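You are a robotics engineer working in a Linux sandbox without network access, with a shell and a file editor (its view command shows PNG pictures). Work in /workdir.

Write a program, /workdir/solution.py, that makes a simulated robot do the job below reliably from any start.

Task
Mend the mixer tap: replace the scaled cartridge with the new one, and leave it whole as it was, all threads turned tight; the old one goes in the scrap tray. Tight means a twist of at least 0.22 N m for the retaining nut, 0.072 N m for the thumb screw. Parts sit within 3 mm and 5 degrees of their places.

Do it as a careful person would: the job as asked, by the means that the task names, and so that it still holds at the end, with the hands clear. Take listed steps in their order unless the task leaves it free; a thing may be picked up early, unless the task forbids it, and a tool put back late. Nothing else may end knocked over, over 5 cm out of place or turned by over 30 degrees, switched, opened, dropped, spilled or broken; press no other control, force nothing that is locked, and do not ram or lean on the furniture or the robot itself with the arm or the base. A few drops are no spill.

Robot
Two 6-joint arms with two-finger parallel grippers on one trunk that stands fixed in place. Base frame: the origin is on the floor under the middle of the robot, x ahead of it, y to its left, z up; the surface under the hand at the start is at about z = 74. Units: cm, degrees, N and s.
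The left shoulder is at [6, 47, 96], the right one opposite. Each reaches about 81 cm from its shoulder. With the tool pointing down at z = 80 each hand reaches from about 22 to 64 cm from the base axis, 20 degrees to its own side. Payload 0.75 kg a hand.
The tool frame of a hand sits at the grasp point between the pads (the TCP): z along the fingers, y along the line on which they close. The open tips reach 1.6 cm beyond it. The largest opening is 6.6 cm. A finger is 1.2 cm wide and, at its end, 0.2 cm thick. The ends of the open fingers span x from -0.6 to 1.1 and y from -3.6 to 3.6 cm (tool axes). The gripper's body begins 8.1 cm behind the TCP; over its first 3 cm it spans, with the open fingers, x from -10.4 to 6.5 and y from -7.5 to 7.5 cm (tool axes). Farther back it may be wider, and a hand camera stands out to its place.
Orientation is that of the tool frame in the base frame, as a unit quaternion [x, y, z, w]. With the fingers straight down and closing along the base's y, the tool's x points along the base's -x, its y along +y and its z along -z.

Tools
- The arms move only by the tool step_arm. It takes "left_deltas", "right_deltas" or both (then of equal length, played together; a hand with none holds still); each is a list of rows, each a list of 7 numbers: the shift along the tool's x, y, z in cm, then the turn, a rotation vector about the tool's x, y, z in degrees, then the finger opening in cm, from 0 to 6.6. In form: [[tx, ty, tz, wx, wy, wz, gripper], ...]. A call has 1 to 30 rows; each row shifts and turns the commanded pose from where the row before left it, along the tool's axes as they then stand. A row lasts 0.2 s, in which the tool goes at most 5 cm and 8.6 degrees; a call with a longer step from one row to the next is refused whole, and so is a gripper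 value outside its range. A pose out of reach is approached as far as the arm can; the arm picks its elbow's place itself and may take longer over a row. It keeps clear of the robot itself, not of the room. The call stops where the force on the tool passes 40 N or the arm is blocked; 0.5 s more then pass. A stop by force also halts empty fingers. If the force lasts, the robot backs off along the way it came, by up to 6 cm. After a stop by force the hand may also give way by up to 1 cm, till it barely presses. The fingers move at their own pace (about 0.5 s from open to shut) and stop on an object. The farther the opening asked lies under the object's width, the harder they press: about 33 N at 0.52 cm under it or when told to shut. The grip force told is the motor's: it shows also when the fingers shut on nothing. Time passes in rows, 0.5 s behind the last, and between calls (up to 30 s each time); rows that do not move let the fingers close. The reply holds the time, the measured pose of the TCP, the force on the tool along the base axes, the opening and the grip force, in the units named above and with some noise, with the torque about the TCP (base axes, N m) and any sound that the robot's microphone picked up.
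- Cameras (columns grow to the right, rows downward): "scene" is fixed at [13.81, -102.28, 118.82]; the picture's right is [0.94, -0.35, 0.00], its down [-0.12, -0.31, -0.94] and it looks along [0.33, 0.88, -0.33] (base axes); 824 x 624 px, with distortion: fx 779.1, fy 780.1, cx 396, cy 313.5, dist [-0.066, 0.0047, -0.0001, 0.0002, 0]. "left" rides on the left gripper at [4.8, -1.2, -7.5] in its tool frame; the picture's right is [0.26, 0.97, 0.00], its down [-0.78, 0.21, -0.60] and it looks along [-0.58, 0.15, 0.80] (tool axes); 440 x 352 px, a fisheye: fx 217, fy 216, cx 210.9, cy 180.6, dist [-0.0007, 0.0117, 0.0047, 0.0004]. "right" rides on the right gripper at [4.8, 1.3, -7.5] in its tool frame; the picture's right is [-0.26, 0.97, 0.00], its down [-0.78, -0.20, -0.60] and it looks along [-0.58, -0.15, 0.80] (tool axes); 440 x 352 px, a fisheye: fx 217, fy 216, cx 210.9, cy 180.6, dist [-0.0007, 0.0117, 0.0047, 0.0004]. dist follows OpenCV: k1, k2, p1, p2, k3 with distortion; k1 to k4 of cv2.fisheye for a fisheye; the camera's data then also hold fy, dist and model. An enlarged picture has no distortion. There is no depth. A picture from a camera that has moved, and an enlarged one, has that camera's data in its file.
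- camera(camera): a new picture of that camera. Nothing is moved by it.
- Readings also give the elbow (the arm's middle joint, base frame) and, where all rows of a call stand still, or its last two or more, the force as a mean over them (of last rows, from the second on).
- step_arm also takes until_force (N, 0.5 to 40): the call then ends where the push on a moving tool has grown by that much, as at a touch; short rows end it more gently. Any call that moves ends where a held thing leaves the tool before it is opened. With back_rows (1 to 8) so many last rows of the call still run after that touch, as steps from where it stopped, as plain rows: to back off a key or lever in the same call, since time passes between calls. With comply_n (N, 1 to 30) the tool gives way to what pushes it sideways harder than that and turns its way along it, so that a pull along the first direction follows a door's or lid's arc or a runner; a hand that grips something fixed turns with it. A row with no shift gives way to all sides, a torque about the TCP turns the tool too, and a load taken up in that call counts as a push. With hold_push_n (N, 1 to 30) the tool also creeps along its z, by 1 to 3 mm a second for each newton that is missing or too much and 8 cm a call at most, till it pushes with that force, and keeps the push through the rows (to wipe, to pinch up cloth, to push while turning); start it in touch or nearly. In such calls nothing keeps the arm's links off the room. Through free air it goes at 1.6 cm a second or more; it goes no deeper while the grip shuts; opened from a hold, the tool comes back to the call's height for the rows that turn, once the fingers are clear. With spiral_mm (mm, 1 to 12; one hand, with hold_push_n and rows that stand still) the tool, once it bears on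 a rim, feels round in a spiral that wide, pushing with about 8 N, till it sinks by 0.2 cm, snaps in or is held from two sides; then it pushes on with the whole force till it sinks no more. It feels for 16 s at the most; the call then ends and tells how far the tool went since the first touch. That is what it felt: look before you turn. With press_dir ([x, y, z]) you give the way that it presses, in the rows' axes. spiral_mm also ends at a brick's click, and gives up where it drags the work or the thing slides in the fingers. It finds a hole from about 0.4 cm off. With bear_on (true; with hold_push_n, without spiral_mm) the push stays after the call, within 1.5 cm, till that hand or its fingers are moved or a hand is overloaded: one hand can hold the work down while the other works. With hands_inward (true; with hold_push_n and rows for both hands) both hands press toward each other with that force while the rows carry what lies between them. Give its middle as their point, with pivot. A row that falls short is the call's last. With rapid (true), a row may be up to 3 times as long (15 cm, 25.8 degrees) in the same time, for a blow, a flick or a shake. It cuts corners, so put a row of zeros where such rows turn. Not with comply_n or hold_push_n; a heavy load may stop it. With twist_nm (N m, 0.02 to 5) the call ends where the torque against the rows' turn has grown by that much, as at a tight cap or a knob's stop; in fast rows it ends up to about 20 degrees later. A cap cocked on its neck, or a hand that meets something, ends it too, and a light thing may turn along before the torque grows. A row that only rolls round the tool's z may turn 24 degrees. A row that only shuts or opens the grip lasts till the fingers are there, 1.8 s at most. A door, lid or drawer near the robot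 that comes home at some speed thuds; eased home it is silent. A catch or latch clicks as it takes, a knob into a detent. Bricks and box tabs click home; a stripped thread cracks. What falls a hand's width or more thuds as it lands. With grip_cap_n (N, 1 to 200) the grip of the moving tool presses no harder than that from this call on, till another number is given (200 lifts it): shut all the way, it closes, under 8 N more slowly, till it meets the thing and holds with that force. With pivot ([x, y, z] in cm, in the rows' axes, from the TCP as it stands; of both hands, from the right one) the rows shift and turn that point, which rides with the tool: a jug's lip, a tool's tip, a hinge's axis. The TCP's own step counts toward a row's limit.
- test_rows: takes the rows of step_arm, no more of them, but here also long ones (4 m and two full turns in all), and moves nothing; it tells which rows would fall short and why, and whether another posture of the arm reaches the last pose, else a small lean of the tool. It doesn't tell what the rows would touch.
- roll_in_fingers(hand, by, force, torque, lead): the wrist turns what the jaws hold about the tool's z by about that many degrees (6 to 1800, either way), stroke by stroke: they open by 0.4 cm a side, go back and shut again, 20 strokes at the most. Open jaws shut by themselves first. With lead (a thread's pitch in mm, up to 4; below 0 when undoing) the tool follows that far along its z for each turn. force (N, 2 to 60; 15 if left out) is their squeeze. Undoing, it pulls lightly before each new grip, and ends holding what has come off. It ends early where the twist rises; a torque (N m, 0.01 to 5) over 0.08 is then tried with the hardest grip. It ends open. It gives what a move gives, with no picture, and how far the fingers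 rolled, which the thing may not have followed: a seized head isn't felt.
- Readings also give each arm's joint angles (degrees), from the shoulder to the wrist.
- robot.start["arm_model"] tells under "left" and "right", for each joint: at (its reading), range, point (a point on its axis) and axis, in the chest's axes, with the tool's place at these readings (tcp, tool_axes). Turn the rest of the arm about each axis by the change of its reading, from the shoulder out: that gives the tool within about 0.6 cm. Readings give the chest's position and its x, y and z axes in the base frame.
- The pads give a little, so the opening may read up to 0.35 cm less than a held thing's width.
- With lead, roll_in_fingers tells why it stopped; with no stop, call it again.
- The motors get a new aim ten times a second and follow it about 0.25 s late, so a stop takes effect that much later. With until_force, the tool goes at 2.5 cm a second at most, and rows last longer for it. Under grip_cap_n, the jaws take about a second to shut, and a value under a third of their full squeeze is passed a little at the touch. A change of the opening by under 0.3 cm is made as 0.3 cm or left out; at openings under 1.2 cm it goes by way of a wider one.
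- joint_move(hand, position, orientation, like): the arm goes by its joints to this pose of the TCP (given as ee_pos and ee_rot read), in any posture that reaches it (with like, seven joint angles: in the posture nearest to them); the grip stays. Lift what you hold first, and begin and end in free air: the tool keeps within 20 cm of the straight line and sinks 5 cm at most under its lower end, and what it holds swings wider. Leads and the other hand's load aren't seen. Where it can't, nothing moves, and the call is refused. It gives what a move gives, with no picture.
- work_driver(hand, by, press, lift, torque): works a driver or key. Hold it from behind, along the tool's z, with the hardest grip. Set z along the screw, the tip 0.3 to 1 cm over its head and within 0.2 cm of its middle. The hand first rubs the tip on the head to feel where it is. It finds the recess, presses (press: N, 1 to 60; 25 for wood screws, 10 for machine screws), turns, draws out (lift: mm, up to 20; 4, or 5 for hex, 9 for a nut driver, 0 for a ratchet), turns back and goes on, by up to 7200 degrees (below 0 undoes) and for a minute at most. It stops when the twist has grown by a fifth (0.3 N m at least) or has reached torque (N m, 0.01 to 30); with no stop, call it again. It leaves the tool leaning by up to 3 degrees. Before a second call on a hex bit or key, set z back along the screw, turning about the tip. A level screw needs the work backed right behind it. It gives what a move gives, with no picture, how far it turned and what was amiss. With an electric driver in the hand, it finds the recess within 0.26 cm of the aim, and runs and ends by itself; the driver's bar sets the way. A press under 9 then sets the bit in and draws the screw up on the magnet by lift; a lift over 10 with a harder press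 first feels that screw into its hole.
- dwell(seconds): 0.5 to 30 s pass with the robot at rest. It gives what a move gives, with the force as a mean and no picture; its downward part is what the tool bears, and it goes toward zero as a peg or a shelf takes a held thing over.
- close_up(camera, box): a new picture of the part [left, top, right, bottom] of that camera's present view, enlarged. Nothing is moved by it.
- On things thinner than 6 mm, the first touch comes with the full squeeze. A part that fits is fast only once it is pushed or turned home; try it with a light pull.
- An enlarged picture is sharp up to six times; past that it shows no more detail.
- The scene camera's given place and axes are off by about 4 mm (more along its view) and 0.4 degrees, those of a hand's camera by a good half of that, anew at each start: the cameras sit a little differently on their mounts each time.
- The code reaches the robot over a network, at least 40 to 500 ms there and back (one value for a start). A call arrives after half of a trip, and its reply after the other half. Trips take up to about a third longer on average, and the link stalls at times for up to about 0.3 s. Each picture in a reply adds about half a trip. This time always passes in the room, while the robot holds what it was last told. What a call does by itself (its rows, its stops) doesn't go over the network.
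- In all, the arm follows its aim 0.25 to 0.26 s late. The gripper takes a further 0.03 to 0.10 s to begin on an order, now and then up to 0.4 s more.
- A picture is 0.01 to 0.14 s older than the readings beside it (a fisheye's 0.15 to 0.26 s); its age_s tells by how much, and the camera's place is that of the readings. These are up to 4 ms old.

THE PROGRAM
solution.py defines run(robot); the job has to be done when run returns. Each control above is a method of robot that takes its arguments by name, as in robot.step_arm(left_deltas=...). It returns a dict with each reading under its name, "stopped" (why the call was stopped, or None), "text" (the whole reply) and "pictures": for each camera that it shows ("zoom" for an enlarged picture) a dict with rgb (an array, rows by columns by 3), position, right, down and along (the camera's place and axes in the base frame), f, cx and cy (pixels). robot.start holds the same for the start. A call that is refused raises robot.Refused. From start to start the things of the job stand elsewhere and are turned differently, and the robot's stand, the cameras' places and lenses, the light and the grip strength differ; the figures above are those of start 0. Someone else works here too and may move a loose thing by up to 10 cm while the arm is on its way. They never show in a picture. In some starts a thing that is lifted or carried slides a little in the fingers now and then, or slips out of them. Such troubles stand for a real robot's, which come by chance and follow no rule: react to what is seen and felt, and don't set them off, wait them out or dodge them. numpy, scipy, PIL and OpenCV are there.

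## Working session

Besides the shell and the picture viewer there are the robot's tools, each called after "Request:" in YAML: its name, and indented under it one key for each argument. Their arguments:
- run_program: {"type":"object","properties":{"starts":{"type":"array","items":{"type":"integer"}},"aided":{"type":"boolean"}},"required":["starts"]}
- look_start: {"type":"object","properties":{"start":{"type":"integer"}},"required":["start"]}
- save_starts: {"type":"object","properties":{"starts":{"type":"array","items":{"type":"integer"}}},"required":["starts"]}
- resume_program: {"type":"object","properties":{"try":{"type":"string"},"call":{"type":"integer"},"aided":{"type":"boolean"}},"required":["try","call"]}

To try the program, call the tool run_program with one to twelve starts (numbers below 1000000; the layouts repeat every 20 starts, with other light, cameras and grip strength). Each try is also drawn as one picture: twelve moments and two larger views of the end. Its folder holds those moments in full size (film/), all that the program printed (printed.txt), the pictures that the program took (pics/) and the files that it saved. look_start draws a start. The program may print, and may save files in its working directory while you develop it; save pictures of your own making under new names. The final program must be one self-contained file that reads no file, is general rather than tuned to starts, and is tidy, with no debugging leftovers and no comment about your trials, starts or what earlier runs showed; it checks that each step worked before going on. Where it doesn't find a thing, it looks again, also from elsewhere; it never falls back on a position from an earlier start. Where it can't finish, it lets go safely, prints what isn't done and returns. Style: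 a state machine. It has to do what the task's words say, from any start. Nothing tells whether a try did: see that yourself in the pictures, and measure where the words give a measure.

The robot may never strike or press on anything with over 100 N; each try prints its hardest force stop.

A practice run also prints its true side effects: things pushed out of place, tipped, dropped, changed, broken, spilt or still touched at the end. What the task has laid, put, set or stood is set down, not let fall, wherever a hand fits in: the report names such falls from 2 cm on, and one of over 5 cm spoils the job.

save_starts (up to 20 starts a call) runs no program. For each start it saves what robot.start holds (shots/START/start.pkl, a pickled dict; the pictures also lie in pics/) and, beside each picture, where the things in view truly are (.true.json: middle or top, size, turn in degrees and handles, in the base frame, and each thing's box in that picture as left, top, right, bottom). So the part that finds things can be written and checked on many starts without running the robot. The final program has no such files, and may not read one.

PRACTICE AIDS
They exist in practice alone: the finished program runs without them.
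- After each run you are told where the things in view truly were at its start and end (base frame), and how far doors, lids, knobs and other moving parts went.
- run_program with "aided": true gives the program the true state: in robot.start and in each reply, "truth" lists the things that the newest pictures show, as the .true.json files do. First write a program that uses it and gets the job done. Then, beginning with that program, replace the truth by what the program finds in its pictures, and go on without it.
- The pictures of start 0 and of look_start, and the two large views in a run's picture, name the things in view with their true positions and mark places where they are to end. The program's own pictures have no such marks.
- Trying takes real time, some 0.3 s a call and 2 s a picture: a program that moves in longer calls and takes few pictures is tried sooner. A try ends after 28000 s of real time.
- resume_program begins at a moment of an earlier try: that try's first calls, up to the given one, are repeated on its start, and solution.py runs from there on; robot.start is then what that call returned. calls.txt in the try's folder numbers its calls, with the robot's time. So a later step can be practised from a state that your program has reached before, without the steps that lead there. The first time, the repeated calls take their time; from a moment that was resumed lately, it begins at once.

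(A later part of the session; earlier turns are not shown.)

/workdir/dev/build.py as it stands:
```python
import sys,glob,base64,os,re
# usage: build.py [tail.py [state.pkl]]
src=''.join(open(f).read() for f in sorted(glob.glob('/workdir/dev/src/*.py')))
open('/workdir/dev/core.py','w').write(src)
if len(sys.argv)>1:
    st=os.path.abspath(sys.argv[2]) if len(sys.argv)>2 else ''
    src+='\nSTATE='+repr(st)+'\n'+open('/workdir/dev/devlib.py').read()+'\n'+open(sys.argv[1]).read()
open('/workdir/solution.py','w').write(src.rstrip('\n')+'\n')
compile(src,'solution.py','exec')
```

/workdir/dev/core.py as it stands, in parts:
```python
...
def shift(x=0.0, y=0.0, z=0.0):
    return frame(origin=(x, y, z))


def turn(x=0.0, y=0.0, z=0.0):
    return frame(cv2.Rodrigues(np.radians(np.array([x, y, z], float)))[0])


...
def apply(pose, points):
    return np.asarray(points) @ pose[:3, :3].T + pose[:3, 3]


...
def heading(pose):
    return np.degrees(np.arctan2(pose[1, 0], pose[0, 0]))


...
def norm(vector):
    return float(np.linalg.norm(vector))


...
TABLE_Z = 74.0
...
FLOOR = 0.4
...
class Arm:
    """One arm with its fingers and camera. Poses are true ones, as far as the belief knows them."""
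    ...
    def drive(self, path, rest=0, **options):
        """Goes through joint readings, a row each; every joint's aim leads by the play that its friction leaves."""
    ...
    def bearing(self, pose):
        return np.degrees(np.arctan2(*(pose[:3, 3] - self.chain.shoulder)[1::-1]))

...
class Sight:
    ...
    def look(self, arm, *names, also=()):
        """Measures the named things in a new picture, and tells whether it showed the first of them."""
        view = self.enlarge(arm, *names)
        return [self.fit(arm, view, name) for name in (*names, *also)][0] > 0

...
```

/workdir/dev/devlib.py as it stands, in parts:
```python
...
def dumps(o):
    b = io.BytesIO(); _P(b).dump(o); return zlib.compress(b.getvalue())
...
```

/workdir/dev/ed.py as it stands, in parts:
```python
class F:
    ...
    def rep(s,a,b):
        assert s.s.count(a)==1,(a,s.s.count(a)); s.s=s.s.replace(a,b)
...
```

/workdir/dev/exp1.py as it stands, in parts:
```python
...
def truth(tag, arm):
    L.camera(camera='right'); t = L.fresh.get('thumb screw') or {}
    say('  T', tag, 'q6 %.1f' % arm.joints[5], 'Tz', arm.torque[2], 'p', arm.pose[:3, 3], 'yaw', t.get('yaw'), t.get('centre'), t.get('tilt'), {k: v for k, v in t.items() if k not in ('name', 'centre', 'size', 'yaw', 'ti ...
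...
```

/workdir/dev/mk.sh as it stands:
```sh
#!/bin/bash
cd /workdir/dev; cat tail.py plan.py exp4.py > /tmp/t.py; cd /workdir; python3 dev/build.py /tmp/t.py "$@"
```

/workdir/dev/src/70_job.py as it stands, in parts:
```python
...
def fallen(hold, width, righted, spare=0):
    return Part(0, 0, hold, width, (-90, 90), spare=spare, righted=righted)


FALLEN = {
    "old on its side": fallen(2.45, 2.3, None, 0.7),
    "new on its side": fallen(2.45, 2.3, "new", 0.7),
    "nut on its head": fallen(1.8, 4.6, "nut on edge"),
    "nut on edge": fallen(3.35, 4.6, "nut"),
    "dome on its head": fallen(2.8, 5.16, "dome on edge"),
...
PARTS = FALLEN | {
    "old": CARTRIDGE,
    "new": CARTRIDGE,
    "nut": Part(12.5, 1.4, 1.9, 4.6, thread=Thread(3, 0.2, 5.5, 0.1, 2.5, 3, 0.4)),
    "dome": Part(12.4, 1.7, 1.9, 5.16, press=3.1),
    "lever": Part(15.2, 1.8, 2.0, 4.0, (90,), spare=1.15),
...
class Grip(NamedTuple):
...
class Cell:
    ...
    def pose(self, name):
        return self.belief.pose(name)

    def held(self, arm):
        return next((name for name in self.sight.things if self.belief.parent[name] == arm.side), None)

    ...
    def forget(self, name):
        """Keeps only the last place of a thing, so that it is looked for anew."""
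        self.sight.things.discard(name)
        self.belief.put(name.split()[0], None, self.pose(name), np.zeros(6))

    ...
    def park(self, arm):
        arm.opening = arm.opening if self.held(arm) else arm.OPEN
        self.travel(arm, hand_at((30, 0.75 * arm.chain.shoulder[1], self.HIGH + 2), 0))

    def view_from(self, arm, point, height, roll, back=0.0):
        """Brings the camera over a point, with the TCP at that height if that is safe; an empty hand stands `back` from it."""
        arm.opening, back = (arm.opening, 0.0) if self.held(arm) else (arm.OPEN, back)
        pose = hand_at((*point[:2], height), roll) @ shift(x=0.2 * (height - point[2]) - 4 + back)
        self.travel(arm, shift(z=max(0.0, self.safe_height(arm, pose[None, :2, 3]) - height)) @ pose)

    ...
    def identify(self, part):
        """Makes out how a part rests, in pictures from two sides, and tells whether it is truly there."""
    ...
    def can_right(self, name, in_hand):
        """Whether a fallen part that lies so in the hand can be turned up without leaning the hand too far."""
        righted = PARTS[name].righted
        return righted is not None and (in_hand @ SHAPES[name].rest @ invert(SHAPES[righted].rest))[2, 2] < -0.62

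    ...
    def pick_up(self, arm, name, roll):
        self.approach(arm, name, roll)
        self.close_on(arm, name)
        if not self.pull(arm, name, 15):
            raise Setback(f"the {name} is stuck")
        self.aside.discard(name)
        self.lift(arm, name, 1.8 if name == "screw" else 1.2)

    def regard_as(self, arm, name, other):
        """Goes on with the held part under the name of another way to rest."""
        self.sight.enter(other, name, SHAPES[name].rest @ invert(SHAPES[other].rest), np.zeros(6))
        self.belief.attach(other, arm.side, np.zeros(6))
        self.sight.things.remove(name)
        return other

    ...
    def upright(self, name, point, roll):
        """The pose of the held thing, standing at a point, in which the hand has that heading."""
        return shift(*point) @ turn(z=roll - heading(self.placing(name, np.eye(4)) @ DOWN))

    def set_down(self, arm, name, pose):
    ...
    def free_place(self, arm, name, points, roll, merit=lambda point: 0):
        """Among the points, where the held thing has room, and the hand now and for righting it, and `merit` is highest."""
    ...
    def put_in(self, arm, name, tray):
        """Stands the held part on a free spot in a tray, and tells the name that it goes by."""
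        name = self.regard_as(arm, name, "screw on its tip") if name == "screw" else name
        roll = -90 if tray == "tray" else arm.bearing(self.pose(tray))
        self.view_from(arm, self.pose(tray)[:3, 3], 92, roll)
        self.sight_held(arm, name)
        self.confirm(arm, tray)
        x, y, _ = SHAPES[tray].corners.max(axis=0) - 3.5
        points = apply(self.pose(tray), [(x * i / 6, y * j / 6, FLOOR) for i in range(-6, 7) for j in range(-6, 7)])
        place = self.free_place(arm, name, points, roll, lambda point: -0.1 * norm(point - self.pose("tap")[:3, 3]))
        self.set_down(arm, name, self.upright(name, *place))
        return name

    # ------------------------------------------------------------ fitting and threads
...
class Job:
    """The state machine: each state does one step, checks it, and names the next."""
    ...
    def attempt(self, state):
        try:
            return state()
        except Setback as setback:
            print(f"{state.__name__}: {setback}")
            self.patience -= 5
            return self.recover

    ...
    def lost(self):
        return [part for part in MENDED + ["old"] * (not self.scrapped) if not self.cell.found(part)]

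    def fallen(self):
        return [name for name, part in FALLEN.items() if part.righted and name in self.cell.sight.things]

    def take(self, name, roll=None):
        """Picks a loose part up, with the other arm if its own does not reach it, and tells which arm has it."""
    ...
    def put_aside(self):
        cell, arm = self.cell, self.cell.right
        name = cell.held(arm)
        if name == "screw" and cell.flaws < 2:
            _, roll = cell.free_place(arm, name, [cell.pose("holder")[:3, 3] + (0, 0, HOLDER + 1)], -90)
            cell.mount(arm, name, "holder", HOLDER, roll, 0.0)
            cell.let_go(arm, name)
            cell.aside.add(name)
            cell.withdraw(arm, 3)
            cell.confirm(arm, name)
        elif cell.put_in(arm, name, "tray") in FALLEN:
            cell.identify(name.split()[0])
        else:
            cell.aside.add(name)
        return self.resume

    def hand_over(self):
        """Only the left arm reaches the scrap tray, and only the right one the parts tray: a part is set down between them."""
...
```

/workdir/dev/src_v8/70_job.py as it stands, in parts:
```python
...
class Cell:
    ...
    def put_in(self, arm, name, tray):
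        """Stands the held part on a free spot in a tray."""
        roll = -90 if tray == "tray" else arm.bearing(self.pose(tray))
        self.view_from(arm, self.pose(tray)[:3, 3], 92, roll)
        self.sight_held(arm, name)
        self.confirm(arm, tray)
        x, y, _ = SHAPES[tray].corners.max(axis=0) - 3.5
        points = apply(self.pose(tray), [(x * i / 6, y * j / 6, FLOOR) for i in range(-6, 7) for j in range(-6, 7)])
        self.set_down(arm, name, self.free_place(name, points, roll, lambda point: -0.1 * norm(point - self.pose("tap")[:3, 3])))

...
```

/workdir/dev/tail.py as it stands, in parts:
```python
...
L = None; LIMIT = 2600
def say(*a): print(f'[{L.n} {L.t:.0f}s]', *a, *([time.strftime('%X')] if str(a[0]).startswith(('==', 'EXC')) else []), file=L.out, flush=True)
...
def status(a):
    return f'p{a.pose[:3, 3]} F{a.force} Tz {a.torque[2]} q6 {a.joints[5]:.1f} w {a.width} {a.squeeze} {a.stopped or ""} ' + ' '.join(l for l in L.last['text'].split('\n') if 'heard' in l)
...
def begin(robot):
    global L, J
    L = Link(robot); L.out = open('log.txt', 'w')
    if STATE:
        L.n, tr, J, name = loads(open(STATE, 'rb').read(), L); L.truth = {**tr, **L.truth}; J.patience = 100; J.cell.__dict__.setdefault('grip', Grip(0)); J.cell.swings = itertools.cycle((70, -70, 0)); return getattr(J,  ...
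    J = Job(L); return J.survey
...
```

```bash
cd /workdir/runs; for s in 40 42 43 44 45 46; do echo == $s; grep -E "\] T V|cap " 029_start$s/log.txt | cut -c1-150 | head -12; done
```

```text
== 40
[0 0s] cap 1 low 0.05
[57 119s] T C 0 gripped cap 3 new ([46.8, -47.9, 77.7], [74.4, 81.0], -178.0, 0) p[ 48.3  -48.33  81.26] F[2.2 1.  0. ] Tz 0.0 q6 90.8 w 0.99 4.8  
[80 153s] T C 1 gripped cap 1 new ([48.4, -40.6, 77.7], [74.4, 81.1], -178.0, 1) p[ 49.84 -40.38  80.8 ] F[2.6 0.1 0.1] Tz -0.05 q6 101.2 w 1.01 2.6  
[246 401s] T V 0 gripped cap 3 lever ([47.1, -43.6, 75.9], [74.4, 77.3], -179.0, 0) p[ 48.41 -39.94  77.78] F[-1.7  0.5  2.5] Tz -0.08 q6 103.0 w 2.11
[248 404s] T V 0 at 41 lever ([47.0, -46.1, 78.9], [74.4, 83.5], -178.0, 39) p[ 48.33 -43.59  83.03] F[ 0.6 -0.3 -4.3] Tz 0.01 q6 97.7 w 2.11 4.1  
[250 407s] T V 0 at 86 lever ([47.1, -51.0, 80.0], [74.4, 85.5], -179.0, 80) p[ 48.48 -50.98  85.09] F[-6.5  0.9  0.4] Tz -0.02 q6 87.5 w 2.11 3.4  
[252 409s] T V 0 at 132 lever ([47.2, -52.5, 79.8], [74.3, 85.3], -177.0, 96) p[ 48.7  -53.13  84.51] F[ 1.7 -0.1 -0.3] Tz -0.01 q6 85.2 w 0.0 19.0 st
[254 412s] T V 0 at 178 lever ([48.1, -58.4, 75.9], [73.7, 78.0], -177.0, 172) p[ 49.17 -60.54  77.36] F[-12.    3.5  26.3] Tz 0.06 q6 75.4 w 0.0 18.9
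[257 415s] T V 0 released lever ([44.8, -58.7, 75.9], [73.7, 78.0], 175.0, 172) p[ 47.45 -60.7   77.29] F[ 7.5 -2.  -3.2] Tz -0.04 q6 75.4 w 3.7 0.0  
[260 420s] T V view lever ([44.8, -58.7, 75.9], [73.7, 78.0], 175.0, 172) p[ 49.12 -60.66  89.89] F[-7.7  2.4  0. ] Tz 0.03 q6 -14.3 w 3.7 0.1  
[263 427s] T V view lever ([44.8, -58.7, 75.9], [73.7, 78.0], 175.0, 172) p[ 47.81 -61.46  89.74] F[ 7.2 -1.8 -1.8] Tz -0.01 q6 124.6 w 3.7 0.0  
[269 438s] T V 1 gripped cap 1 lever ([46.3, -58.9, 75.9], [73.7, 78.0], -174.0, 172) p[ 49.01 -60.96  77.42] F[ 1.2 -0.8  0.8] Tz 0.03 q6 75.3 w 0.0 
== 42
[0 0s] cap 4 low 0.05
[57 122s] T C 0 gripped cap 3 new ([42.3, -37.2, 77.8], [74.4, 81.1], -179.0, 0) p[ 42.62 -37.77  81.59] F[ 2.9  0.3 -0.6] Tz 0.03 q6 102.1 w 0.98 4.4
[80 156s] T C 1 gripped cap 4 new ([42.7, -30.3, 77.7], [74.4, 81.0], -180.0, 0) p[ 43.17 -29.87  79.36] F[-0.3 -1.1 -0.2] Tz -0.08 q6 112.6 w 1.93 3.
[254 440s] T V 0 gripped cap 3 lever ([42.3, -33.1, 75.9], [74.4, 77.4], -180.0, 0) p[ 42.77 -29.74  78.14] F[-0.1  0.3  0. ] Tz 0.03 q6 111.7 w 2.1 3
[256 443s] T V 0 at 41 lever ([42.2, -35.5, 78.9], [74.4, 83.3], -179.0, 38) p[ 42.57 -33.39  83.28] F[ 5.8  3.  -4.1] Tz -0.06 q6 108.1 w 2.1 4.0  
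[258 447s] T V 0 at 86 lever ([42.5, -40.3, 79.8], [74.4, 85.2], 180.0, 90) p[ 42.72 -40.93  85.18] F[1.7 0.6 1.1] Tz 0.0 q6 95.9 w 0.0 8.1 stopped in
[260 450s] T V 0 at 132 lever ([42.4, -46.5, 75.9], [73.7, 78.0], -180.0, 172) p[ 42.74 -47.72  82.17] F[ 0.9 -0.5  2.7] Tz -0.07 q6 86.2 w 0.0 7.5  
[262 453s] T V 0 at 178 lever ([42.9, -46.6, 75.8], [73.7, 78.0], -179.0, 173) p[ 43.23 -50.3   77.28] F[-10.9   1.2  32.8] Tz 0.04 q6 81.5 w 0.0 7.5 
[265 456s] T V 0 released lever ([40.3, -46.9, 75.9], [73.7, 78.0], 173.0, 172) p[ 41.59 -50.74  77.32] F[ 5.3 -0.4 -4.5] Tz -0.06 q6 81.4 w 3.71 0.1 
[268 461s] T V view lever ([40.3, -46.9, 75.9], [73.7, 78.0], 173.0, 172) p[ 43.45 -50.53  89.9 ] F[-7.1  1.3 -0.3] Tz 0.03 q6 -7.0 w 3.71 0.1  
[271 468s] T V view lever ([40.3, -46.9, 75.9], [73.7, 78.0], 173.0, 172) p[ 42.07 -51.31  89.98] F[ 7.4 -0.2 -1.6] Tz 0.0 q6 131.0 w 3.71 0.1  
[277 479s] T V 1 gripped cap 4 lever ([42.2, -47.0, 75.9], [73.7, 78.0], 180.0, 172) p[ 43.14 -50.69  77.32] F[ 2.8 -0.3  2.4] Tz 0.06 q6 81.2 w 0.0 7
== 43
[0 0s] cap 8 low 0.05
[51 113s] T C 0 gripped cap 3 new ([44.8, -46.0, 77.7], [74.4, 81.0], 179.0, 0) p[ 44.88 -44.7   81.25] F[1.9 1.  5.2] Tz -0.09 q6 -85.3 w 0.99 4.9  
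[78 154s] T C 1 gripped cap 8 new ([44.3, -50.9, 77.7], [74.4, 81.0], 138.0, 0) p[ 44.74 -52.11  77.54] F[ 3.9  0.3 -3.2] Tz -0.07 q6 -95.9 w 0.0 4.5 
[278 429s] T V 0 gripped cap 3 lever ([44.9, -41.5, 75.9], [74.4, 77.3], 179.0, 0) p[ 44.79 -36.1   77.64] F[-1.2 -0.5  0.3] Tz 0.0 q6 107.4 w 2.12 4.
[280 432s] T V 0 at 41 lever ([44.8, -43.9, 79.1], [74.4, 83.8], 178.0, 42) p[ 44.81 -39.78  83.19] F[ 7.6  1.6 -3.1] Tz 0.05 q6 101.5 w 2.12 3.5  
[282 434s] T V 0 at 86 lever ([44.4, -48.8, 79.9], [74.5, 85.2], 178.0, 90) p[ 44.62 -47.1   84.97] F[2.1 0.2 1.7] Tz 0.05 q6 91.5 w 1.4 0.0 stopped i
[284 437s] T V 0 at 132 lever ([44.2, -55.1, 75.9], [73.7, 78.0], 178.0, 172) p[ 44.61 -53.82  82.07] F[-5.5  1.   1.4] Tz -0.01 q6 81.6 w 0.0 5.4  
[286 440s] T V 0 at 178 lever ([44.8, -55.3, 75.9], [73.7, 78.0], 178.0, 172) p[ 45.55 -56.92  77.3 ] F[-12.1   3.7  25.7] Tz 0.02 q6 77.0 w 0.0 5.3  
[289 444s] T V 0 released lever ([42.7, -55.2, 75.9], [73.7, 78.0], 171.0, 172) p[ 44.4  -56.89  77.36] F[ 4.7 -1.7 -4.8] Tz -0.02 q6 78.2 w 3.7 0.1  
[292 450s] T V view lever ([42.7, -55.2, 75.9], [73.7, 78.0], 171.0, 172) p[ 45.62 -56.99  89.91] F[-7.4  1.9 -1.4] Tz 0.02 q6 -12.5 w 3.7 0.1  
[295 456s] T V view lever ([42.7, -55.2, 75.9], [73.7, 78.0], 171.0, 172) p[ 44.37 -57.69  89.91] F[ 8.5 -2.  -0.8] Tz -0.05 q6 126.4 w 3.7 0.0  
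[301 467s] T V 1 gripped cap 8 lever ([44.6, -55.5, 75.9], [73.7, 78.0], -179.0, 172) p[ 45.38 -57.08  77.36] F[ 4.5 -1.5  1.5] Tz 0.07 q6 77.2 w 0.0 
== 44
[0 0s] cap 1 low 0.2
[54 140s] T C 0 gripped cap 3 new ([37.4, -49.0, 77.7], [74.4, 81.0], 179.0, 0) p[ 36.43 -48.02  81.5 ] F[-1.2  0.3  0.1] Tz -0.03 q6 88.9 w 0.99 4.8 
[77 187s] T C 1 gripped cap 1 new ([38.4, -41.9, 77.7], [74.4, 81.1], 179.0, 1) p[ 37.09 -40.33  80.81] F[0.  0.9 1.9] Tz -0.02 q6 104.3 w 1.11 1.0  
[244 510s] T V 0 gripped cap 3 lever ([37.7, -45.0, 75.9], [74.4, 77.3], 179.0, 0) p[ 36.67 -39.87  77.95] F[-0.6  0.5  0.2] Tz 0.05 q6 104.1 w 2.1 4.
[246 514s] T V 0 at 41 lever ([37.5, -47.6, 78.9], [74.4, 83.3], 179.0, 38) p[ 36.49 -43.6   83.05] F[-0.1  0.7 -4.7] Tz 0.03 q6 96.2 w 2.1 3.8  
[248 519s] T V 0 at 86 lever ([37.5, -52.4, 79.9], [74.5, 85.2], 179.0, 90) p[ 36.52 -50.81  84.74] F[ 1.8 -0.3  0.9] Tz -0.03 q6 83.5 w 0.0 6.6 stopp
[250 523s] T V 0 at 132 lever ([37.4, -58.5, 75.9], [73.7, 78.0], 179.0, 172) p[ 36.61 -57.65  81.98] F[-5.1  2.1  1.8] Tz -0.01 q6 70.7 w 0.0 6.3  
[252 526s] T V 0 at 178 lever ([38.0, -58.8, 75.9], [73.7, 78.0], 179.0, 172) p[ 37.41 -60.75  77.22] F[-12.8   7.   36.5] Tz 0.04 q6 66.4 w 0.0 7.1  
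[255 531s] T V 0 released lever ([35.0, -58.8, 75.9], [73.7, 78.0], 173.0, 172) p[ 35.34 -60.63  77.52] F[ 4.  -1.3 -5.3] Tz -0.02 q6 65.6 w 3.69 0.0 
[258 537s] T V view lever ([35.0, -58.8, 75.9], [73.7, 78.0], 173.0, 172) p[ 37.56 -60.62  89.84] F[-4.3  3.4 -1.1] Tz 0.03 q6 -22.2 w 3.69 0.0  
[261 545s] T V view lever ([35.0, -58.8, 75.9], [73.7, 78.0], 173.0, 172) p[ 36.11 -61.48  90.08] F[ 5.5 -2.6 -1.5] Tz 0.04 q6 115.0 w 3.69 0.1  
[267 561s] T V 1 gripped cap 1 lever ([36.3, -59.1, 75.9], [73.7, 78.0], -179.0, 172) p[ 37.21 -61.06  77.37] F[-2.3  0.6  0.6] Tz 0.02 q6 66.6 w 0.0 
== 45
[0 0s] cap 2 low 0.2
[57 126s] T C 0 gripped cap 3 new ([37.9, -50.0, 77.7], [74.4, 81.0], 179.0, 0) p[ 37.7  -49.97  81.32] F[ 0.3 -0.6  0.7] Tz -0.07 q6 -92.1 w 0.98 4.1
[81 165s] T C 1 gripped cap 2 new ([39.2, -57.5, 77.7], [74.4, 81.1], 180.0, 1) p[ 38.94 -57.86  80.81] F[-2.3  0.6  4.3] Tz 0.03 q6 -105.4 w 0.98 15.
[248 416s] T V 0 gripped cap 3 lever ([38.0, -45.5, 75.9], [74.4, 77.3], -179.0, 0) p[ 37.7  -41.55  77.69] F[0.  0.7 1.6] Tz 0.09 q6 100.1 w 2.13 3.9
[250 419s] T V 0 at 41 lever ([38.0, -47.9, 79.1], [74.4, 83.7], -180.0, 42) p[ 37.74 -45.3   83.23] F[ 0.4  0.7 -5.7] Tz 0.05 q6 94.2 w 2.1 3.2  
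[252 423s] T V 0 at 86 lever ([38.0, -52.5, 79.8], [74.4, 85.2], 180.0, 90) p[ 37.77 -52.6   84.69] F[-1.9  1.2 -0.3] Tz 0.03 q6 81.2 w 1.89 3.0 stopp
[254 425s] T V 0 at 132 lever ([38.1, -58.7, 75.9], [73.7, 78.0], -180.0, 172) p[ 37.7  -56.36  83.74] F[ 2.1 -1.1  0.1] Tz -0.05 q6 74.5 w 0.0 0.0 st
[256 428s] T V 0 at 178 lever ([38.8, -59.0, 75.9], [73.7, 78.0], -179.0, 172) p[ 38.46 -62.36  77.37] F[1.1 0.1 6. ] Tz 0.07 q6 64.9 w 0.0 0.0 stoppe
[259 431s] T V 0 released lever ([37.6, -59.1, 75.9], [73.7, 78.0], 170.0, 172) p[ 37.74 -62.41  78.52] F[ 5.4 -2.8 -4. ] Tz -0.02 q6 65.5 w 3.71 0.1 
[262 436s] T V view lever ([37.6, -59.1, 75.9], [73.7, 78.0], 170.0, 172) p[ 38.67 -62.32  89.99] F[-6.2  1.9 -0.7] Tz -0.03 q6 -22.9 w 3.71 0.1  
[265 442s] T V view lever ([37.6, -59.1, 75.9], [73.7, 78.0], 170.0, 172) p[ 37.37 -63.02  89.98] F[ 4.6 -1.8 -1.7] Tz -0.01 q6 114.7 w 3.71 0.0  
[271 454s] T V 1 gripped cap 2 lever ([39.0, -59.3, 75.9], [73.7, 78.0], 175.0, 172) p[ 38.39 -62.65  77.38] F[-0.5  0.4  0.8] Tz 0.01 q6 65.2 w 0.0 0
== 46
[0 0s] cap 4 low 0.2
[56 113s] T C 0 gripped cap 3 new ([38.7, -42.3, 77.7], [74.4, 81.0], -180.0, 0) p[ 39.32 -41.5   81.3 ] F[2.6 0.8 3.2] Tz 0.0 q6 98.3 w 0.99 4.1  
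[79 145s] T C 1 gripped cap 4 new ([39.8, -35.1, 77.7], [74.4, 81.1], 180.0, 1) p[ 40.19 -33.68  80.81] F[3.6 1.5 1.7] Tz -0.03 q6 110.4 w 0.99 4.8  
[250 404s] T V 0 gripped cap 3 lever ([38.8, -37.9, 75.9], [74.4, 77.3], -179.0, 0) p[ 38.99 -33.04  77.64] F[-1.6 -0.9  2.1] Tz 0.03 q6 111.2 w 2.11 
[252 407s] T V 0 at 41 lever ([38.9, -40.2, 79.1], [74.4, 83.8], -179.0, 42) p[ 39.3  -36.66  83.27] F[ 7.4  2.4 -5. ] Tz 0.01 q6 105.4 w 2.11 3.9  
[254 410s] T V 0 at 86 lever ([37.9, -45.6, 79.8], [74.0, 85.6], -153.0, 96) p[ 39.43 -44.24  84.94] F[1.2 0.6 1.2] Tz 0.04 q6 92.5 w 0.63 0.1 stopped
[256 413s] T V 0 at 132 lever ([33.4, -50.7, 76.3], [74.1, 78.6], 57.0, 90) p[ 39.5  -50.86  81.99] F[1.4 0.8 2.8] Tz 0.04 q6 81.4 w 0.0 4.7  
[258 416s] T V 0 at 178 lever ([33.4, -50.7, 76.3], [74.1, 78.6], 57.0, 90) p[ 39.43 -53.73  76.01] F[-7.1  2.4 11.1] Tz 0.04 q6 77.6 w 0.0 5.0  
[261 419s] T V 0 released lever ([33.3, -50.9, 76.3], [74.1, 78.6], 56.0, 90) p[ 39.51 -53.81  78.84] F[-0.9  0.2 -4.5] Tz -0.04 q6 77.3 w 3.7 0.0  
[264 424s] T V view lever ([33.3, -50.9, 76.3], [74.1, 78.6], 56.0, 90) p[ 40.43 -53.77  89.79] F[-4.2  0.7 -0.1] Tz 0.02 q6 -11.8 w 3.7 0.1  
[267 430s] T V view lever ([33.3, -50.9, 76.3], [74.1, 78.6], 56.0, 90) p[ 39.13 -54.58  89.99] F[ 7.9 -1.7 -0.8] Tz -0.01 q6 126.6 w 3.7 0.2  
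[273 444s] T V 1 gripped cap 4 lever ([33.4, -50.9, 76.3], [74.1, 78.6], 56.0, 90) p[ 39.7  -53.76  76.  ] F[-3.4  1.9 12. ] Tz -0.01 q6 76.0 w 2.77 2
```

```bash
cd /workdir/dev; cat > exp5.py <<'E'
import os, glob
def run(robot):
    global STATE
    k = int(os.getcwd().split('start')[-1].split('_')[0])
    STATE = glob.glob(f'/workdir/runs/029_start{k}/state_*_tipped_lever.bin')[0]
    state = begin(robot); cell = J.cell
    cell.flaws = 0; cell.__dict__.setdefault('proud', 0.0); J.__dict__.setdefault('loose', False)
    cell.aside |= {'cover'}
    say(cell.stack, cell.aside, cell.sight.things)
    cell.belief.local['lever'] = shift(0, -12) @ cell.belief.local['lever']
    cell.forget('lever')
    while state:
        say('== STATE', state.__name__, cell.stack, {k: v for k, v in L.truth.get('mixer lever', {}).items() if k in ('centre', 'yaw', 'tilt')})
        open(f'state_{L.n:03d}_{state.__name__}.bin', 'wb').write(dumps((L.n, L.truth, J, state.__name__)))
        if state.__name__ == 'take_off' or J.patience < 60: break
        try: state = J.attempt(state)
        except Exception as e: say('EXC', traceback.format_exc()); break
E
cat tail.py exp5.py > /tmp/t.py; cd /workdir; python3 dev/build.py /tmp/t.py; grep -c . runs/029_start42/calls.txt; sed -n 268,273p runs/029_start42/calls.txt | cut -c1-120
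```

```text
289
268 461.8 s close_up
269 467.5 s step_arm
270 467.7 s camera
271 468.0 s close_up
272 471.6 s step_arm
273 473.5 s step_arm
```

Request:
resume_program:
  try: "029_start42"
  call: 271
  aided: true

```text
start 42: the program ran to its end; ended at 926 s after 142 calls; force stops 2, the hardest at 43 N; side effects: none; picture: runs/032_start42/film.png
truly, at the start (base frame, cm): mixer body middle [37.7, 0.2, 80.7], turned -95.0 degrees; new cartridge middle [48.0, -47.1, 77.7], turned -105.0 degrees; mixer lever middle [36.3, 0.3, 90.7], turned -95.0 degrees; dome shroud middle [39.6, 0.0, 87.8], turned -95.0 degrees; screw cover middle [39.6, 0.0, 92.2], turned -95.0 degrees; scrap top [39.2, 26.3, 74.4], turned -111.0 degrees; scrap tray middle [39.2, 26.3, 75.5], turned -111.0 degrees
truly, at the end (base frame, cm): mixer body middle [37.7, 0.2, 80.7], turned -95.0 degrees; new cartridge middle [34.5, -45.7, 77.7], turned 91.0 degrees; mixer lever middle [45.3, -28.4, 75.9], turned 179.0 degrees; dome shroud middle [39.6, 0.0, 87.8], turned -95.0 degrees; thumb screw middle [52.9, -31.3, 75.6], turned 137.0 degrees; screw cover middle [34.1, -29.4, 75.1], turned -179.0 degrees; scaled cartridge middle [39.6, 0.0, 87.7], turned -95.0 degrees; scrap top [39.2, 26.3, 74.4], turned -111.0 degrees; brown parts tray middle [42.4, -37.3, 74.8], turned -105.0 degrees; scrap tray middle [39.2, 26.3, 75.5], turned -111.0 degrees; tap leaflet middle [73.8, -4.5, 87.3], turned -86.0 degrees
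```

```bash
cd /workdir/runs/032_start42; grep -vE "   fit|settle" log.txt | cut -c1-210 | head -90
```

```text
[271 468s] ['old', 'nut', 'dome'] {'screw', 'cover'} {'old', 'cover', 'lever', 'neck', 'dome', 'tap', 'scrap', 'nut', 'screw', 'holder', 'tray'}
[271 468s] == STATE resume ['old', 'nut', 'dome'] {'centre': [40.3, -46.9, 75.9], 'yaw': 173.0, 'tilt': 172} 19:00:00
[271 468s] == STATE retrieve ['old', 'nut', 'dome'] {'centre': [40.3, -46.9, 75.9], 'yaw': 173.0, 'tilt': 172} 19:00:00
[275 477s] identify new
[280 493s]   identify new -> ('new', array([ 34.69, -46.19,  74.4 ]), 90, 0) {'centre': [34.5, -45.7, 77.7], 'yaw': 91.0, 'tilt': 0}
[281 503s] == STATE resume ['old', 'nut', 'dome'] {'centre': [40.3, -46.9, 75.9], 'yaw': 173.0, 'tilt': 172} 19:00:37
[281 503s] == STATE retrieve ['old', 'nut', 'dome'] {'centre': [40.3, -46.9, 75.9], 'yaw': 173.0, 'tilt': 172} 19:00:37
[285 510s] identify lever
[290 529s]   identify lever -> ('lever on its back', array([ 41.  , -44.23,  74.49]), 172, 174) {'centre': [40.3, -46.9, 75.9], 'yaw': 173.0, 'tilt': 172}
[291 545s] == STATE resume ['old', 'nut', 'dome'] {'centre': [40.3, -46.9, 75.9], 'yaw': 173.0, 'tilt': 172} 19:01:24
[291 545s] == STATE stand_up ['old', 'nut', 'dome'] {'centre': [40.3, -46.9, 75.9], 'yaw': 173.0, 'tilt': 172} 19:01:24
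[292 546s] approach right lever on its back 81.83
[292 546s]   choose_grip right lever on its back 81.83 -> [81.8  0.   0. ] wt 77 room 0.7
[294 548s]    truth lever on its back [40.3, -46.9, 75.9] [73.7, 78.0] yaw 173.0 tilt 172 | belief [ 41.01 -44.3   74.53] yaw 171 tilt 4.6
[294 548s]   choose_grip right lever on its back 81.83 -> [81.2  0.   0. ] wt 76 room 0.7
[300 557s]   close_on right lever on its back -> p[ 41.02 -43.84  76.81] F[ 3.5 -0.4  0.3] Tz 0.0 q6 -77.2 w 4.03 33.0  
[303 560s]   creep 0.5 15 -> True p[ 41.18 -43.83  77.49] F[ 6.2  0.3 -5.7] Tz -0.04 q6 -77.1 w 4.03 33.1  
[305 562s]    truth lever on its back [40.2, -47.0, 77.7] [75.6, 79.9] yaw 172.0 tilt 172 | belief [ 40.96 -44.33  76.41] yaw 171 tilt 4.8
[305 562s]   lift right lever on its back 1.2 -> [ 0.49 -0.01  2.25] [-0.08  0.01 -1.  ]
[305 562s] == STATE resume ['old', 'nut', 'dome'] {'centre': [40.2, -47.0, 77.7], 'yaw': 172.0, 'tilt': 172} 19:01:40
[305 562s] == STATE put_aside ['old', 'nut', 'dome'] {'centre': [40.2, -47.0, 77.7], 'yaw': 172.0, 'tilt': 172} 19:01:40
[308 571s]    truth lever on its back [41.8, -34.0, 90.9] [88.8, 93.1] yaw 2.0 tilt 173 | belief [ 42.19 -37.91  89.64] yaw 1 tilt 4.2
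[309 571s]   free_place right lever on its back -90 <function Cell.put_in.<locals>.<lambda> at 0x7fceea921800> -> (array([ 39.55, -32.33,  74.39]), np.float64(123.8367235004738))
[309 571s] set_down right lever on its back
[312 592s]    truth lever on its back [41.5, -34.4, 78.0] [76.3, 79.7] yaw -144.0 tilt 177 | belief [ 40.   -32.24  76.97] yaw -145 tilt 0.6
[318 599s]   creep -1.8 3 -> False p[ 39.51 -31.94  76.71] F[-4.4 -1.8  1.8] Tz -0.06 q6 -108.2 w 4.03 33.0  
[321 603s]    truth lever on its back [41.1, -34.4, 75.5] [73.7, 77.3] yaw -145.0 tilt 176 | belief [ 39.63 -32.22  74.39] yaw -145 tilt 0.0
[321 603s] identify lever
[327 618s]   identify lever -> ('lever on its back', array([ 39.55, -32.14,  74.4 ]), -146, 178) {'centre': [41.1, -34.4, 75.5], 'yaw': -145.0, 'tilt': 176}
[327 618s] == STATE resume ['old', 'nut', 'dome'] {'centre': [41.1, -34.4, 75.5], 'yaw': -145.0, 'tilt': 176} 19:02:58
[327 618s] == STATE stand_up ['old', 'nut', 'dome'] {'centre': [41.1, -34.4, 75.5], 'yaw': -145.0, 'tilt': 176} 19:02:59
[328 635s] approach right lever on its back -236.35
[328 635s]   choose_grip right lever on its back -236.35 -> [-236.4   48.     0. ] wt 101 room 2.6
[330 639s]    truth lever on its back [41.1, -34.4, 75.5] [73.7, 77.3] yaw -145.0 tilt 176 | belief [ 39.56 -32.15  74.4 ] yaw -146 tilt 0.7
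[330 639s]   choose_grip right lever on its back -236.35 -> [-236.4   48.     0. ] wt 101 room 2.6
[332 642s]    truth lever on its back [41.1, -34.4, 75.5] [73.7, 77.3] yaw -145.0 tilt 176 | belief [ 39.56 -32.17  74.38] yaw -146 tilt 0.6
[334 645s]   close_on right lever on its back -> p[ 39.95 -32.74  76.83] F[-0.1 -2.   4.2] Tz 0.2 q6 -148.7 w 4.03 33.0  
[338 650s]   creep 0.5 15 -> True p[ 39.92 -32.79  77.29] F[ 7.2  0.5 -6.8] Tz 0.01 q6 -148.8 w 4.03 33.0  
[340 651s]    truth lever on its back [40.9, -34.5, 77.1] [75.3, 79.0] yaw -145.0 tilt 176 | belief [ 39.42 -32.27  75.98] yaw -146 tilt 0.6
[340 651s]   lift right lever on its back 1.2 -> [1.41 0.   2.13] [-0.74  0.   -0.68]
[340 651s] regard_as right lever on its back lever on end
[340 651s] == STATE resume ['old', 'nut', 'dome'] {'centre': [40.9, -34.5, 77.1], 'yaw': -145.0, 'tilt': 176} 19:03:26
[340 651s] == STATE put_aside ['old', 'nut', 'dome'] {'centre': [40.9, -34.5, 77.1], 'yaw': -145.0, 'tilt': 176} 19:03:26
[343 664s]    truth lever on end [42.1, -34.9, 93.3] [88.2, 98.5] yaw 1.0 tilt 129 | belief [ 42.59 -39.18  89.36] yaw 1 tilt 38.8
[344 664s]   free_place right lever on end -90 <function Cell.put_in.<locals>.<lambda> at 0x7fcefb23ba60> -> (array([ 42.93, -31.68,  74.39]), np.float64(123.86963202641799))
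[344 664s] set_down right lever on end
[347 685s]    truth lever on end [43.0, -31.5, 82.7] [77.3, 88.1] yaw -145.0 tilt 90 | belief [ 43.34 -31.78  77.32] yaw -146 tilt 0.6
[352 691s]   creep -1.8 3 -> False p[ 42.23 -30.7   77.16] F[-4.3 -4.7  4. ] Tz -0.05 q6 -45.7 w 4.03 32.8  
[355 695s]    truth lever on end [42.7, -31.4, 79.8] [74.4, 85.2] yaw -145.0 tilt 90 | belief [ 42.81 -31.58  74.39] yaw -146 tilt 0.0
[355 695s] identify lever
[367 765s]   identify lever -> False {'centre': [42.7, -31.4, 79.8], 'yaw': -145.0, 'tilt': 90}
[367 765s] == STATE resume ['old', 'nut', 'dome'] {'centre': [42.7, -31.4, 79.8], 'yaw': -145.0, 'tilt': 90} 19:05:52
[367 765s] == STATE retrieve ['old', 'nut', 'dome'] {'centre': [42.7, -31.4, 79.8], 'yaw': -145.0, 'tilt': 90} 19:05:52
[371 787s] identify lever
[380 845s]   identify lever -> ('lever on end', array([ 42.93, -31.81,  74.14]), -147, 88) {'centre': [42.7, -31.4, 79.8], 'yaw': -145.0, 'tilt': 90}
[381 860s] == STATE resume ['old', 'nut', 'dome'] {'centre': [42.7, -31.4, 79.8], 'yaw': -145.0, 'tilt': 90} 19:07:36
[381 860s] == STATE stand_up ['old', 'nut', 'dome'] {'centre': [42.7, -31.4, 79.8], 'yaw': -145.0, 'tilt': 90} 19:07:36
[382 861s] approach right lever on end -237.43
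[382 861s]   choose_grip right lever on end -237.43 -> [-237.4   48.     0. ] wt 101 room 2.1
[384 868s]    truth lever on end [42.7, -31.4, 79.8] [74.4, 85.2] yaw -145.0 tilt 90 | belief [ 42.94 -31.82  74.17] yaw -148 tilt 1.9
[384 868s]   choose_grip right lever on end -237.43 -> [-237.5   48.     0. ] wt 101 room 2.1
[386 870s]    truth lever on end [42.7, -31.4, 79.8] [74.4, 85.2] yaw -145.0 tilt 90 | belief [ 42.94 -31.83  74.16] yaw -147 tilt 1.9
[391 877s]   close_on right lever on end -> p[ 43.31 -32.25  76.85] F[6.1 0.1 0. ] Tz 0.01 q6 -145.2 w 4.03 32.9  
[395 881s]   creep 0.5 15 -> True p[ 43.29 -32.27  77.41] F[ 6.1  0.5 -6.8] Tz -0.09 q6 -145.1 w 4.03 33.0  
[397 883s]    truth lever on end [42.6, -31.5, 81.5] [76.1, 86.9] yaw -145.0 tilt 90 | belief [ 42.93 -31.78  75.89] yaw -148 tilt 2.5
[397 883s]   lift right lever on end 1.2 -> [ 1.7  -0.01  2.2 ] [-0.77 -0.01 -0.64]
[397 883s] regard_as right lever on end lever
[397 883s] == STATE resume ['old', 'nut', 'dome'] {'centre': [42.6, -31.5, 81.5], 'yaw': -145.0, 'tilt': 90} 19:07:57
[397 883s] == STATE put_aside ['old', 'nut', 'dome'] {'centre': [42.6, -31.5, 81.5], 'yaw': -145.0, 'tilt': 90} 19:07:57
[400 895s]    truth lever [42.3, -39.9, 94.1] [89.3, 98.8] yaw 2.0 tilt 42 | belief [ 42.52 -38.92  90.79] yaw -4 tilt 41.9
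[401 895s]   free_place right lever -90 <function Cell.put_in.<locals>.<lambda> at 0x7fcef8b85120> -> (array([ 45.87, -32.5 ,  74.38]), np.float64(93.86970687640672))
[401 895s] set_down right lever
[404 914s]    truth lever [45.5, -28.6, 78.3] [76.6, 80.0] yaw -179.0 tilt 6 | belief [ 46.03 -32.63  76.87] yaw 179 tilt 0.9
[410 922s]   creep -1.8 3 -> False p[ 45.9  -31.79  76.62] F[-3.6 -3.2  4.3] Tz 0.03 q6 -42.5 w 4.03 33.1  
[413 925s]    truth lever [45.3, -28.4, 75.9] [74.4, 77.3] yaw 179.0 tilt 0 | belief [ 45.5  -32.57  74.38] yaw 178 tilt 0.0
[413 925s] == STATE resume ['old', 'nut', 'dome'] {'centre': [45.3, -28.4, 75.9], 'yaw': 179.0, 'tilt': 0} 19:08:49
[413 925s] == STATE take_off ['old', 'nut', 'dome'] {'centre': [45.3, -28.4, 75.9], 'yaw': 179.0, 'tilt': 0} 19:08:49
```

```bash
cd /workdir/dev; cp -r src src_v11; python3 - <<'E'
from ed import F
with F('src/70_job.py') as f:
    f.rep('''        elif cell.put_in(arm, name, "tray") in FALLEN:
            cell.identify(name.split()[0])
        else:
            cell.aside.add(name)
        return self.resume
''','''        elif name == "screw":
            cell.put_in(arm, name, "tray")
            cell.identify(name)
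        else:
            cell.put_in(arm, name, "tray")
            cell.aside |= {name} - set(FALLEN)
        return self.resume
''')
    f.rep('''"""Stands the held part on a free spot in a tray, and tells the name that it goes by."""''','''"""Stands the held part on a free spot in a tray."""''')
    f.rep('''        self.set_down(arm, name, self.upright(name, *place))
        return name
''','''        self.set_down(arm, name, self.upright(name, *place))
''')
E
cat > exp4.py <<'E'
# deliberate faults: start -> [drop (part, state, where, nth, fraction) | event (state, part, nth, code)]
import os

CTX = []; COUNT = {}; NOW = [None]
def _ctx(cls, name):
    f = getattr(cls, name)
    @functools.wraps(f)
    def g(s, *a, **k):
        key = (s.held(a[0]), NOW[0], name); COUNT[key] = COUNT.get(key, 0) + 1
        CTX.append((*key, COUNT[key]))
        try: return f(s, *a, **k)
        finally: CTX.pop()
    setattr(cls, name, g)
for n in ('lift', 'travel'): _ctx(Cell, n)
_send2 = Arm.send
def _send3(s, rows, **k):
    hit = next((p for p in PLAN if len(p) == 5 and CTX and p[:4] == CTX[-1]), None)
    if hit is None: return _send2(s, rows, **k)
    PLAN.remove(hit); n = max(1, min(int(hit[4] * len(rows)), len(rows) - 1, 24)); w = min(6.6, s.width + 1.0)
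    rr = [[*map(float, r), 0.] for r in rows[:n]] + [[*map(float, r), w] for r in rows[n:n + 2]] + [[0.] * 6 + [w]] * 2 + [[0.] * 7] * 2
    s.take(L.step_arm(**{s.side + '_deltas': rr})); s.take(L.step_arm(**{s.side + '_deltas': [[0.] * 7]})); s.stopped = 'dropped on purpose'; say('** DROP', hit, status(s))
Arm.send = _send3
_att = Job.attempt; LIMIT = 5000
def moved(name, dx, dy, dz):
    b = J.cell.belief; P = b.pose(name); N = shift(*P[:3, 3]) @ shift(dx, dy) @ turn(z=dz) @ shift(*-P[:3, 3])
    for n in [name] + (['holder', *J.cell.aside] if name == 'tray' else []):
        if b.parent[n] is None: b.local[n] = N @ b.local[n]
def flip(*chain):
    cell = J.cell; arm = cell.right
    cell.aside.discard(chain[0])
    for a, b in zip(chain, chain[1:]):
        keep = PARTS[a], PARTS[b]
        PARTS[a] = PARTS[a]._replace(righted=b, rolls=(-90, 90)); PARTS[b] = PARTS[b]._replace(righted=None)
        try:
            if a == chain[0]: cell.belief.local[a] = cell.belief.local[a] @ turn(z=arm.bearing(cell.pose(a)) - 95 - 90 - heading(cell.pose(a)))
            for _ in range(3):
                cell.pick_up(arm, a, heading(cell.pose(a)) + 90)
                if cell.can_right(a, cell.belief.local[a]): break
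                cell.grip = Grip(0, 1)
                rolls = arm.bearing(cell.pose('tray')) + np.array([-95, 95])
                cell.view_from(arm, cell.pose('tray')[:3, 3], 92, -90)
                x = apply(cell.pose('tray'), [(i * 1.5, j * 1.5, FLOOR) for i in range(-4, 5) for j in range(-4, 5)])
                PARTS[a] = PARTS[a]._replace(righted=None)
                cell.set_down(arm, a, cell.upright(a, *cell.free_place(arm, a, x, -90)))
                PARTS[a] = PARTS[a]._replace(righted=b)
            cell.regard_as(arm, a, b); cell.put_in(arm, b, 'tray')
        finally: PARTS[a], PARTS[b] = keep
    cell.forget(chain[-1])
def far(name, x, y):
    cell = J.cell; P = cell.pose(name); J.hand_over(); arm = cell.left; cell.park(cell.right); place = cell.pose(name)
    cell.view_from(arm, place[:3, 3] + (0, 0, 6), 90, arm.bearing(place)); cell.sight.look(arm, 'tap', arm.side)
    cell.pick_up(arm, name, arm.bearing(place))
    pts = [np.array([x + i, y + j, TABLE_Z]) for i in range(-6, 7, 2) for j in range(-4, 13, 2)]
    cell.set_down(arm, name, cell.upright(name, *cell.free_place(arm, name, pts, arm.bearing(place), lambda p: -norm(p[:2] - (x, y)))))
    cell.park(arm); cell.belief.local[name] = cell.belief.local[name] @ shift(5, 5); cell.forget(name)
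def _att1(s, state):
    NOW[0] = state.__name__; cell = s.cell
    env = dict(state=state.__name__, stack=cell.stack, job=s, held=cell.held(cell.right) or cell.held(cell.left), top=cell.stack[-1] if cell.stack else None, mending=s.scrapped)
    for p in list(PLAN):
        if len(p) == 2 and eval(p[0], env):
            PLAN.remove(p); say('** EVENT', p); NOW[0] = 'event'; s.patience = 130
            try: eval(p[1])
            except Setback as e: print('event', e); return s.recover
            if not p[1].startswith('moved'): return s.resume
            NOW[0] = state.__name__
    if NOW[0] == 'resume' and not s.lost() and not s.fallen() and s.patience < 90 and not COUNT.get(('pat', len(cell.stack), s.scrapped)):
        COUNT['pat', len(cell.stack), s.scrapped] = 1; say('patience was', s.patience); s.patience = 90
    if STOP and not PLAN and eval(STOP, env): say('STOP'); return None
    return _att(s, state)
Job.attempt = _att1
def run(robot):
    global PLAN, STOP
    state = begin(robot); k = int(os.getcwd().split('start')[-1]); PLAN, STOP = PLANS.get(k, ([], None)); PLAN = list(PLAN)
    if STATE: PLAN = [p for p in PLAN if p in globals().get('KEEP', [])]
    drive(J, state)
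E
cat > plan.py <<'E'
def fit(part, f): return (part, 'fit', 'travel', 1, f)
def off(top, code): return (f"state == 'take_off' and top == {top!r} and not held", code)
def at(state, part, code): return (f"state == {state!r} and held == {part!r}", code)
def fetch(n, code): return (f"state == 'fetch' and len(stack) == {n}", code)
PLANS = {
 80: ([off('old', "flip('nut', 'nut on edge', 'nut on its head')")], "state == 'take_off' and top == 'old'"),
 81: ([off('nut', "flip('dome', 'dome on edge', 'dome on its head')")], "state == 'take_off' and top == 'nut'"),
 82: ([off('screw', "flip('cover', 'cover on edge', 'cover on its head')"), off('dome', "flip('lever', 'lever on end')")], "state == 'take_off' and top == 'dome'"),
 83: ([at('put_aside', 'cover', "far('cover', 33, 12)"), at('put_aside', 'nut', "far('nut', 45, 10)")], "state == 'take_off' and top == 'old'"),
 84: ([fit('new', .5), fit('dome', .9), fit('screw', .7)], None),
 85: ([fit('nut', .95), fit('lever', .8), fit('cover', .6)], None),
 86: ([off('lever', "moved('tap', 5, -6, 15)"), at('put_aside', 'dome', "moved('tray', -5, 7, -15)"), at('scrap', 'old', "moved('scrap', 4, 7, 20)"),
       at('fit', 'nut', "moved('tap', -4, 7, -15)"), fetch(3, "moved('tray', 6, -6, 15)")], None),
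 87: ([at('put_aside', 'screw', "moved('tray', 5, 7, 10)"), ("state == 'take_over'", "moved('old', 4, -7, 30)"), at('fit', 'new', "moved('tap', 6, 6, 10)"),
       fetch(4, "moved('tray', -6, -6, -15)"), at('fit', 'cover', "moved('tap', -6, -5, 10)")], None),
}
E
python3 chk.py; ./mk.sh
```

```text
long lines []
```

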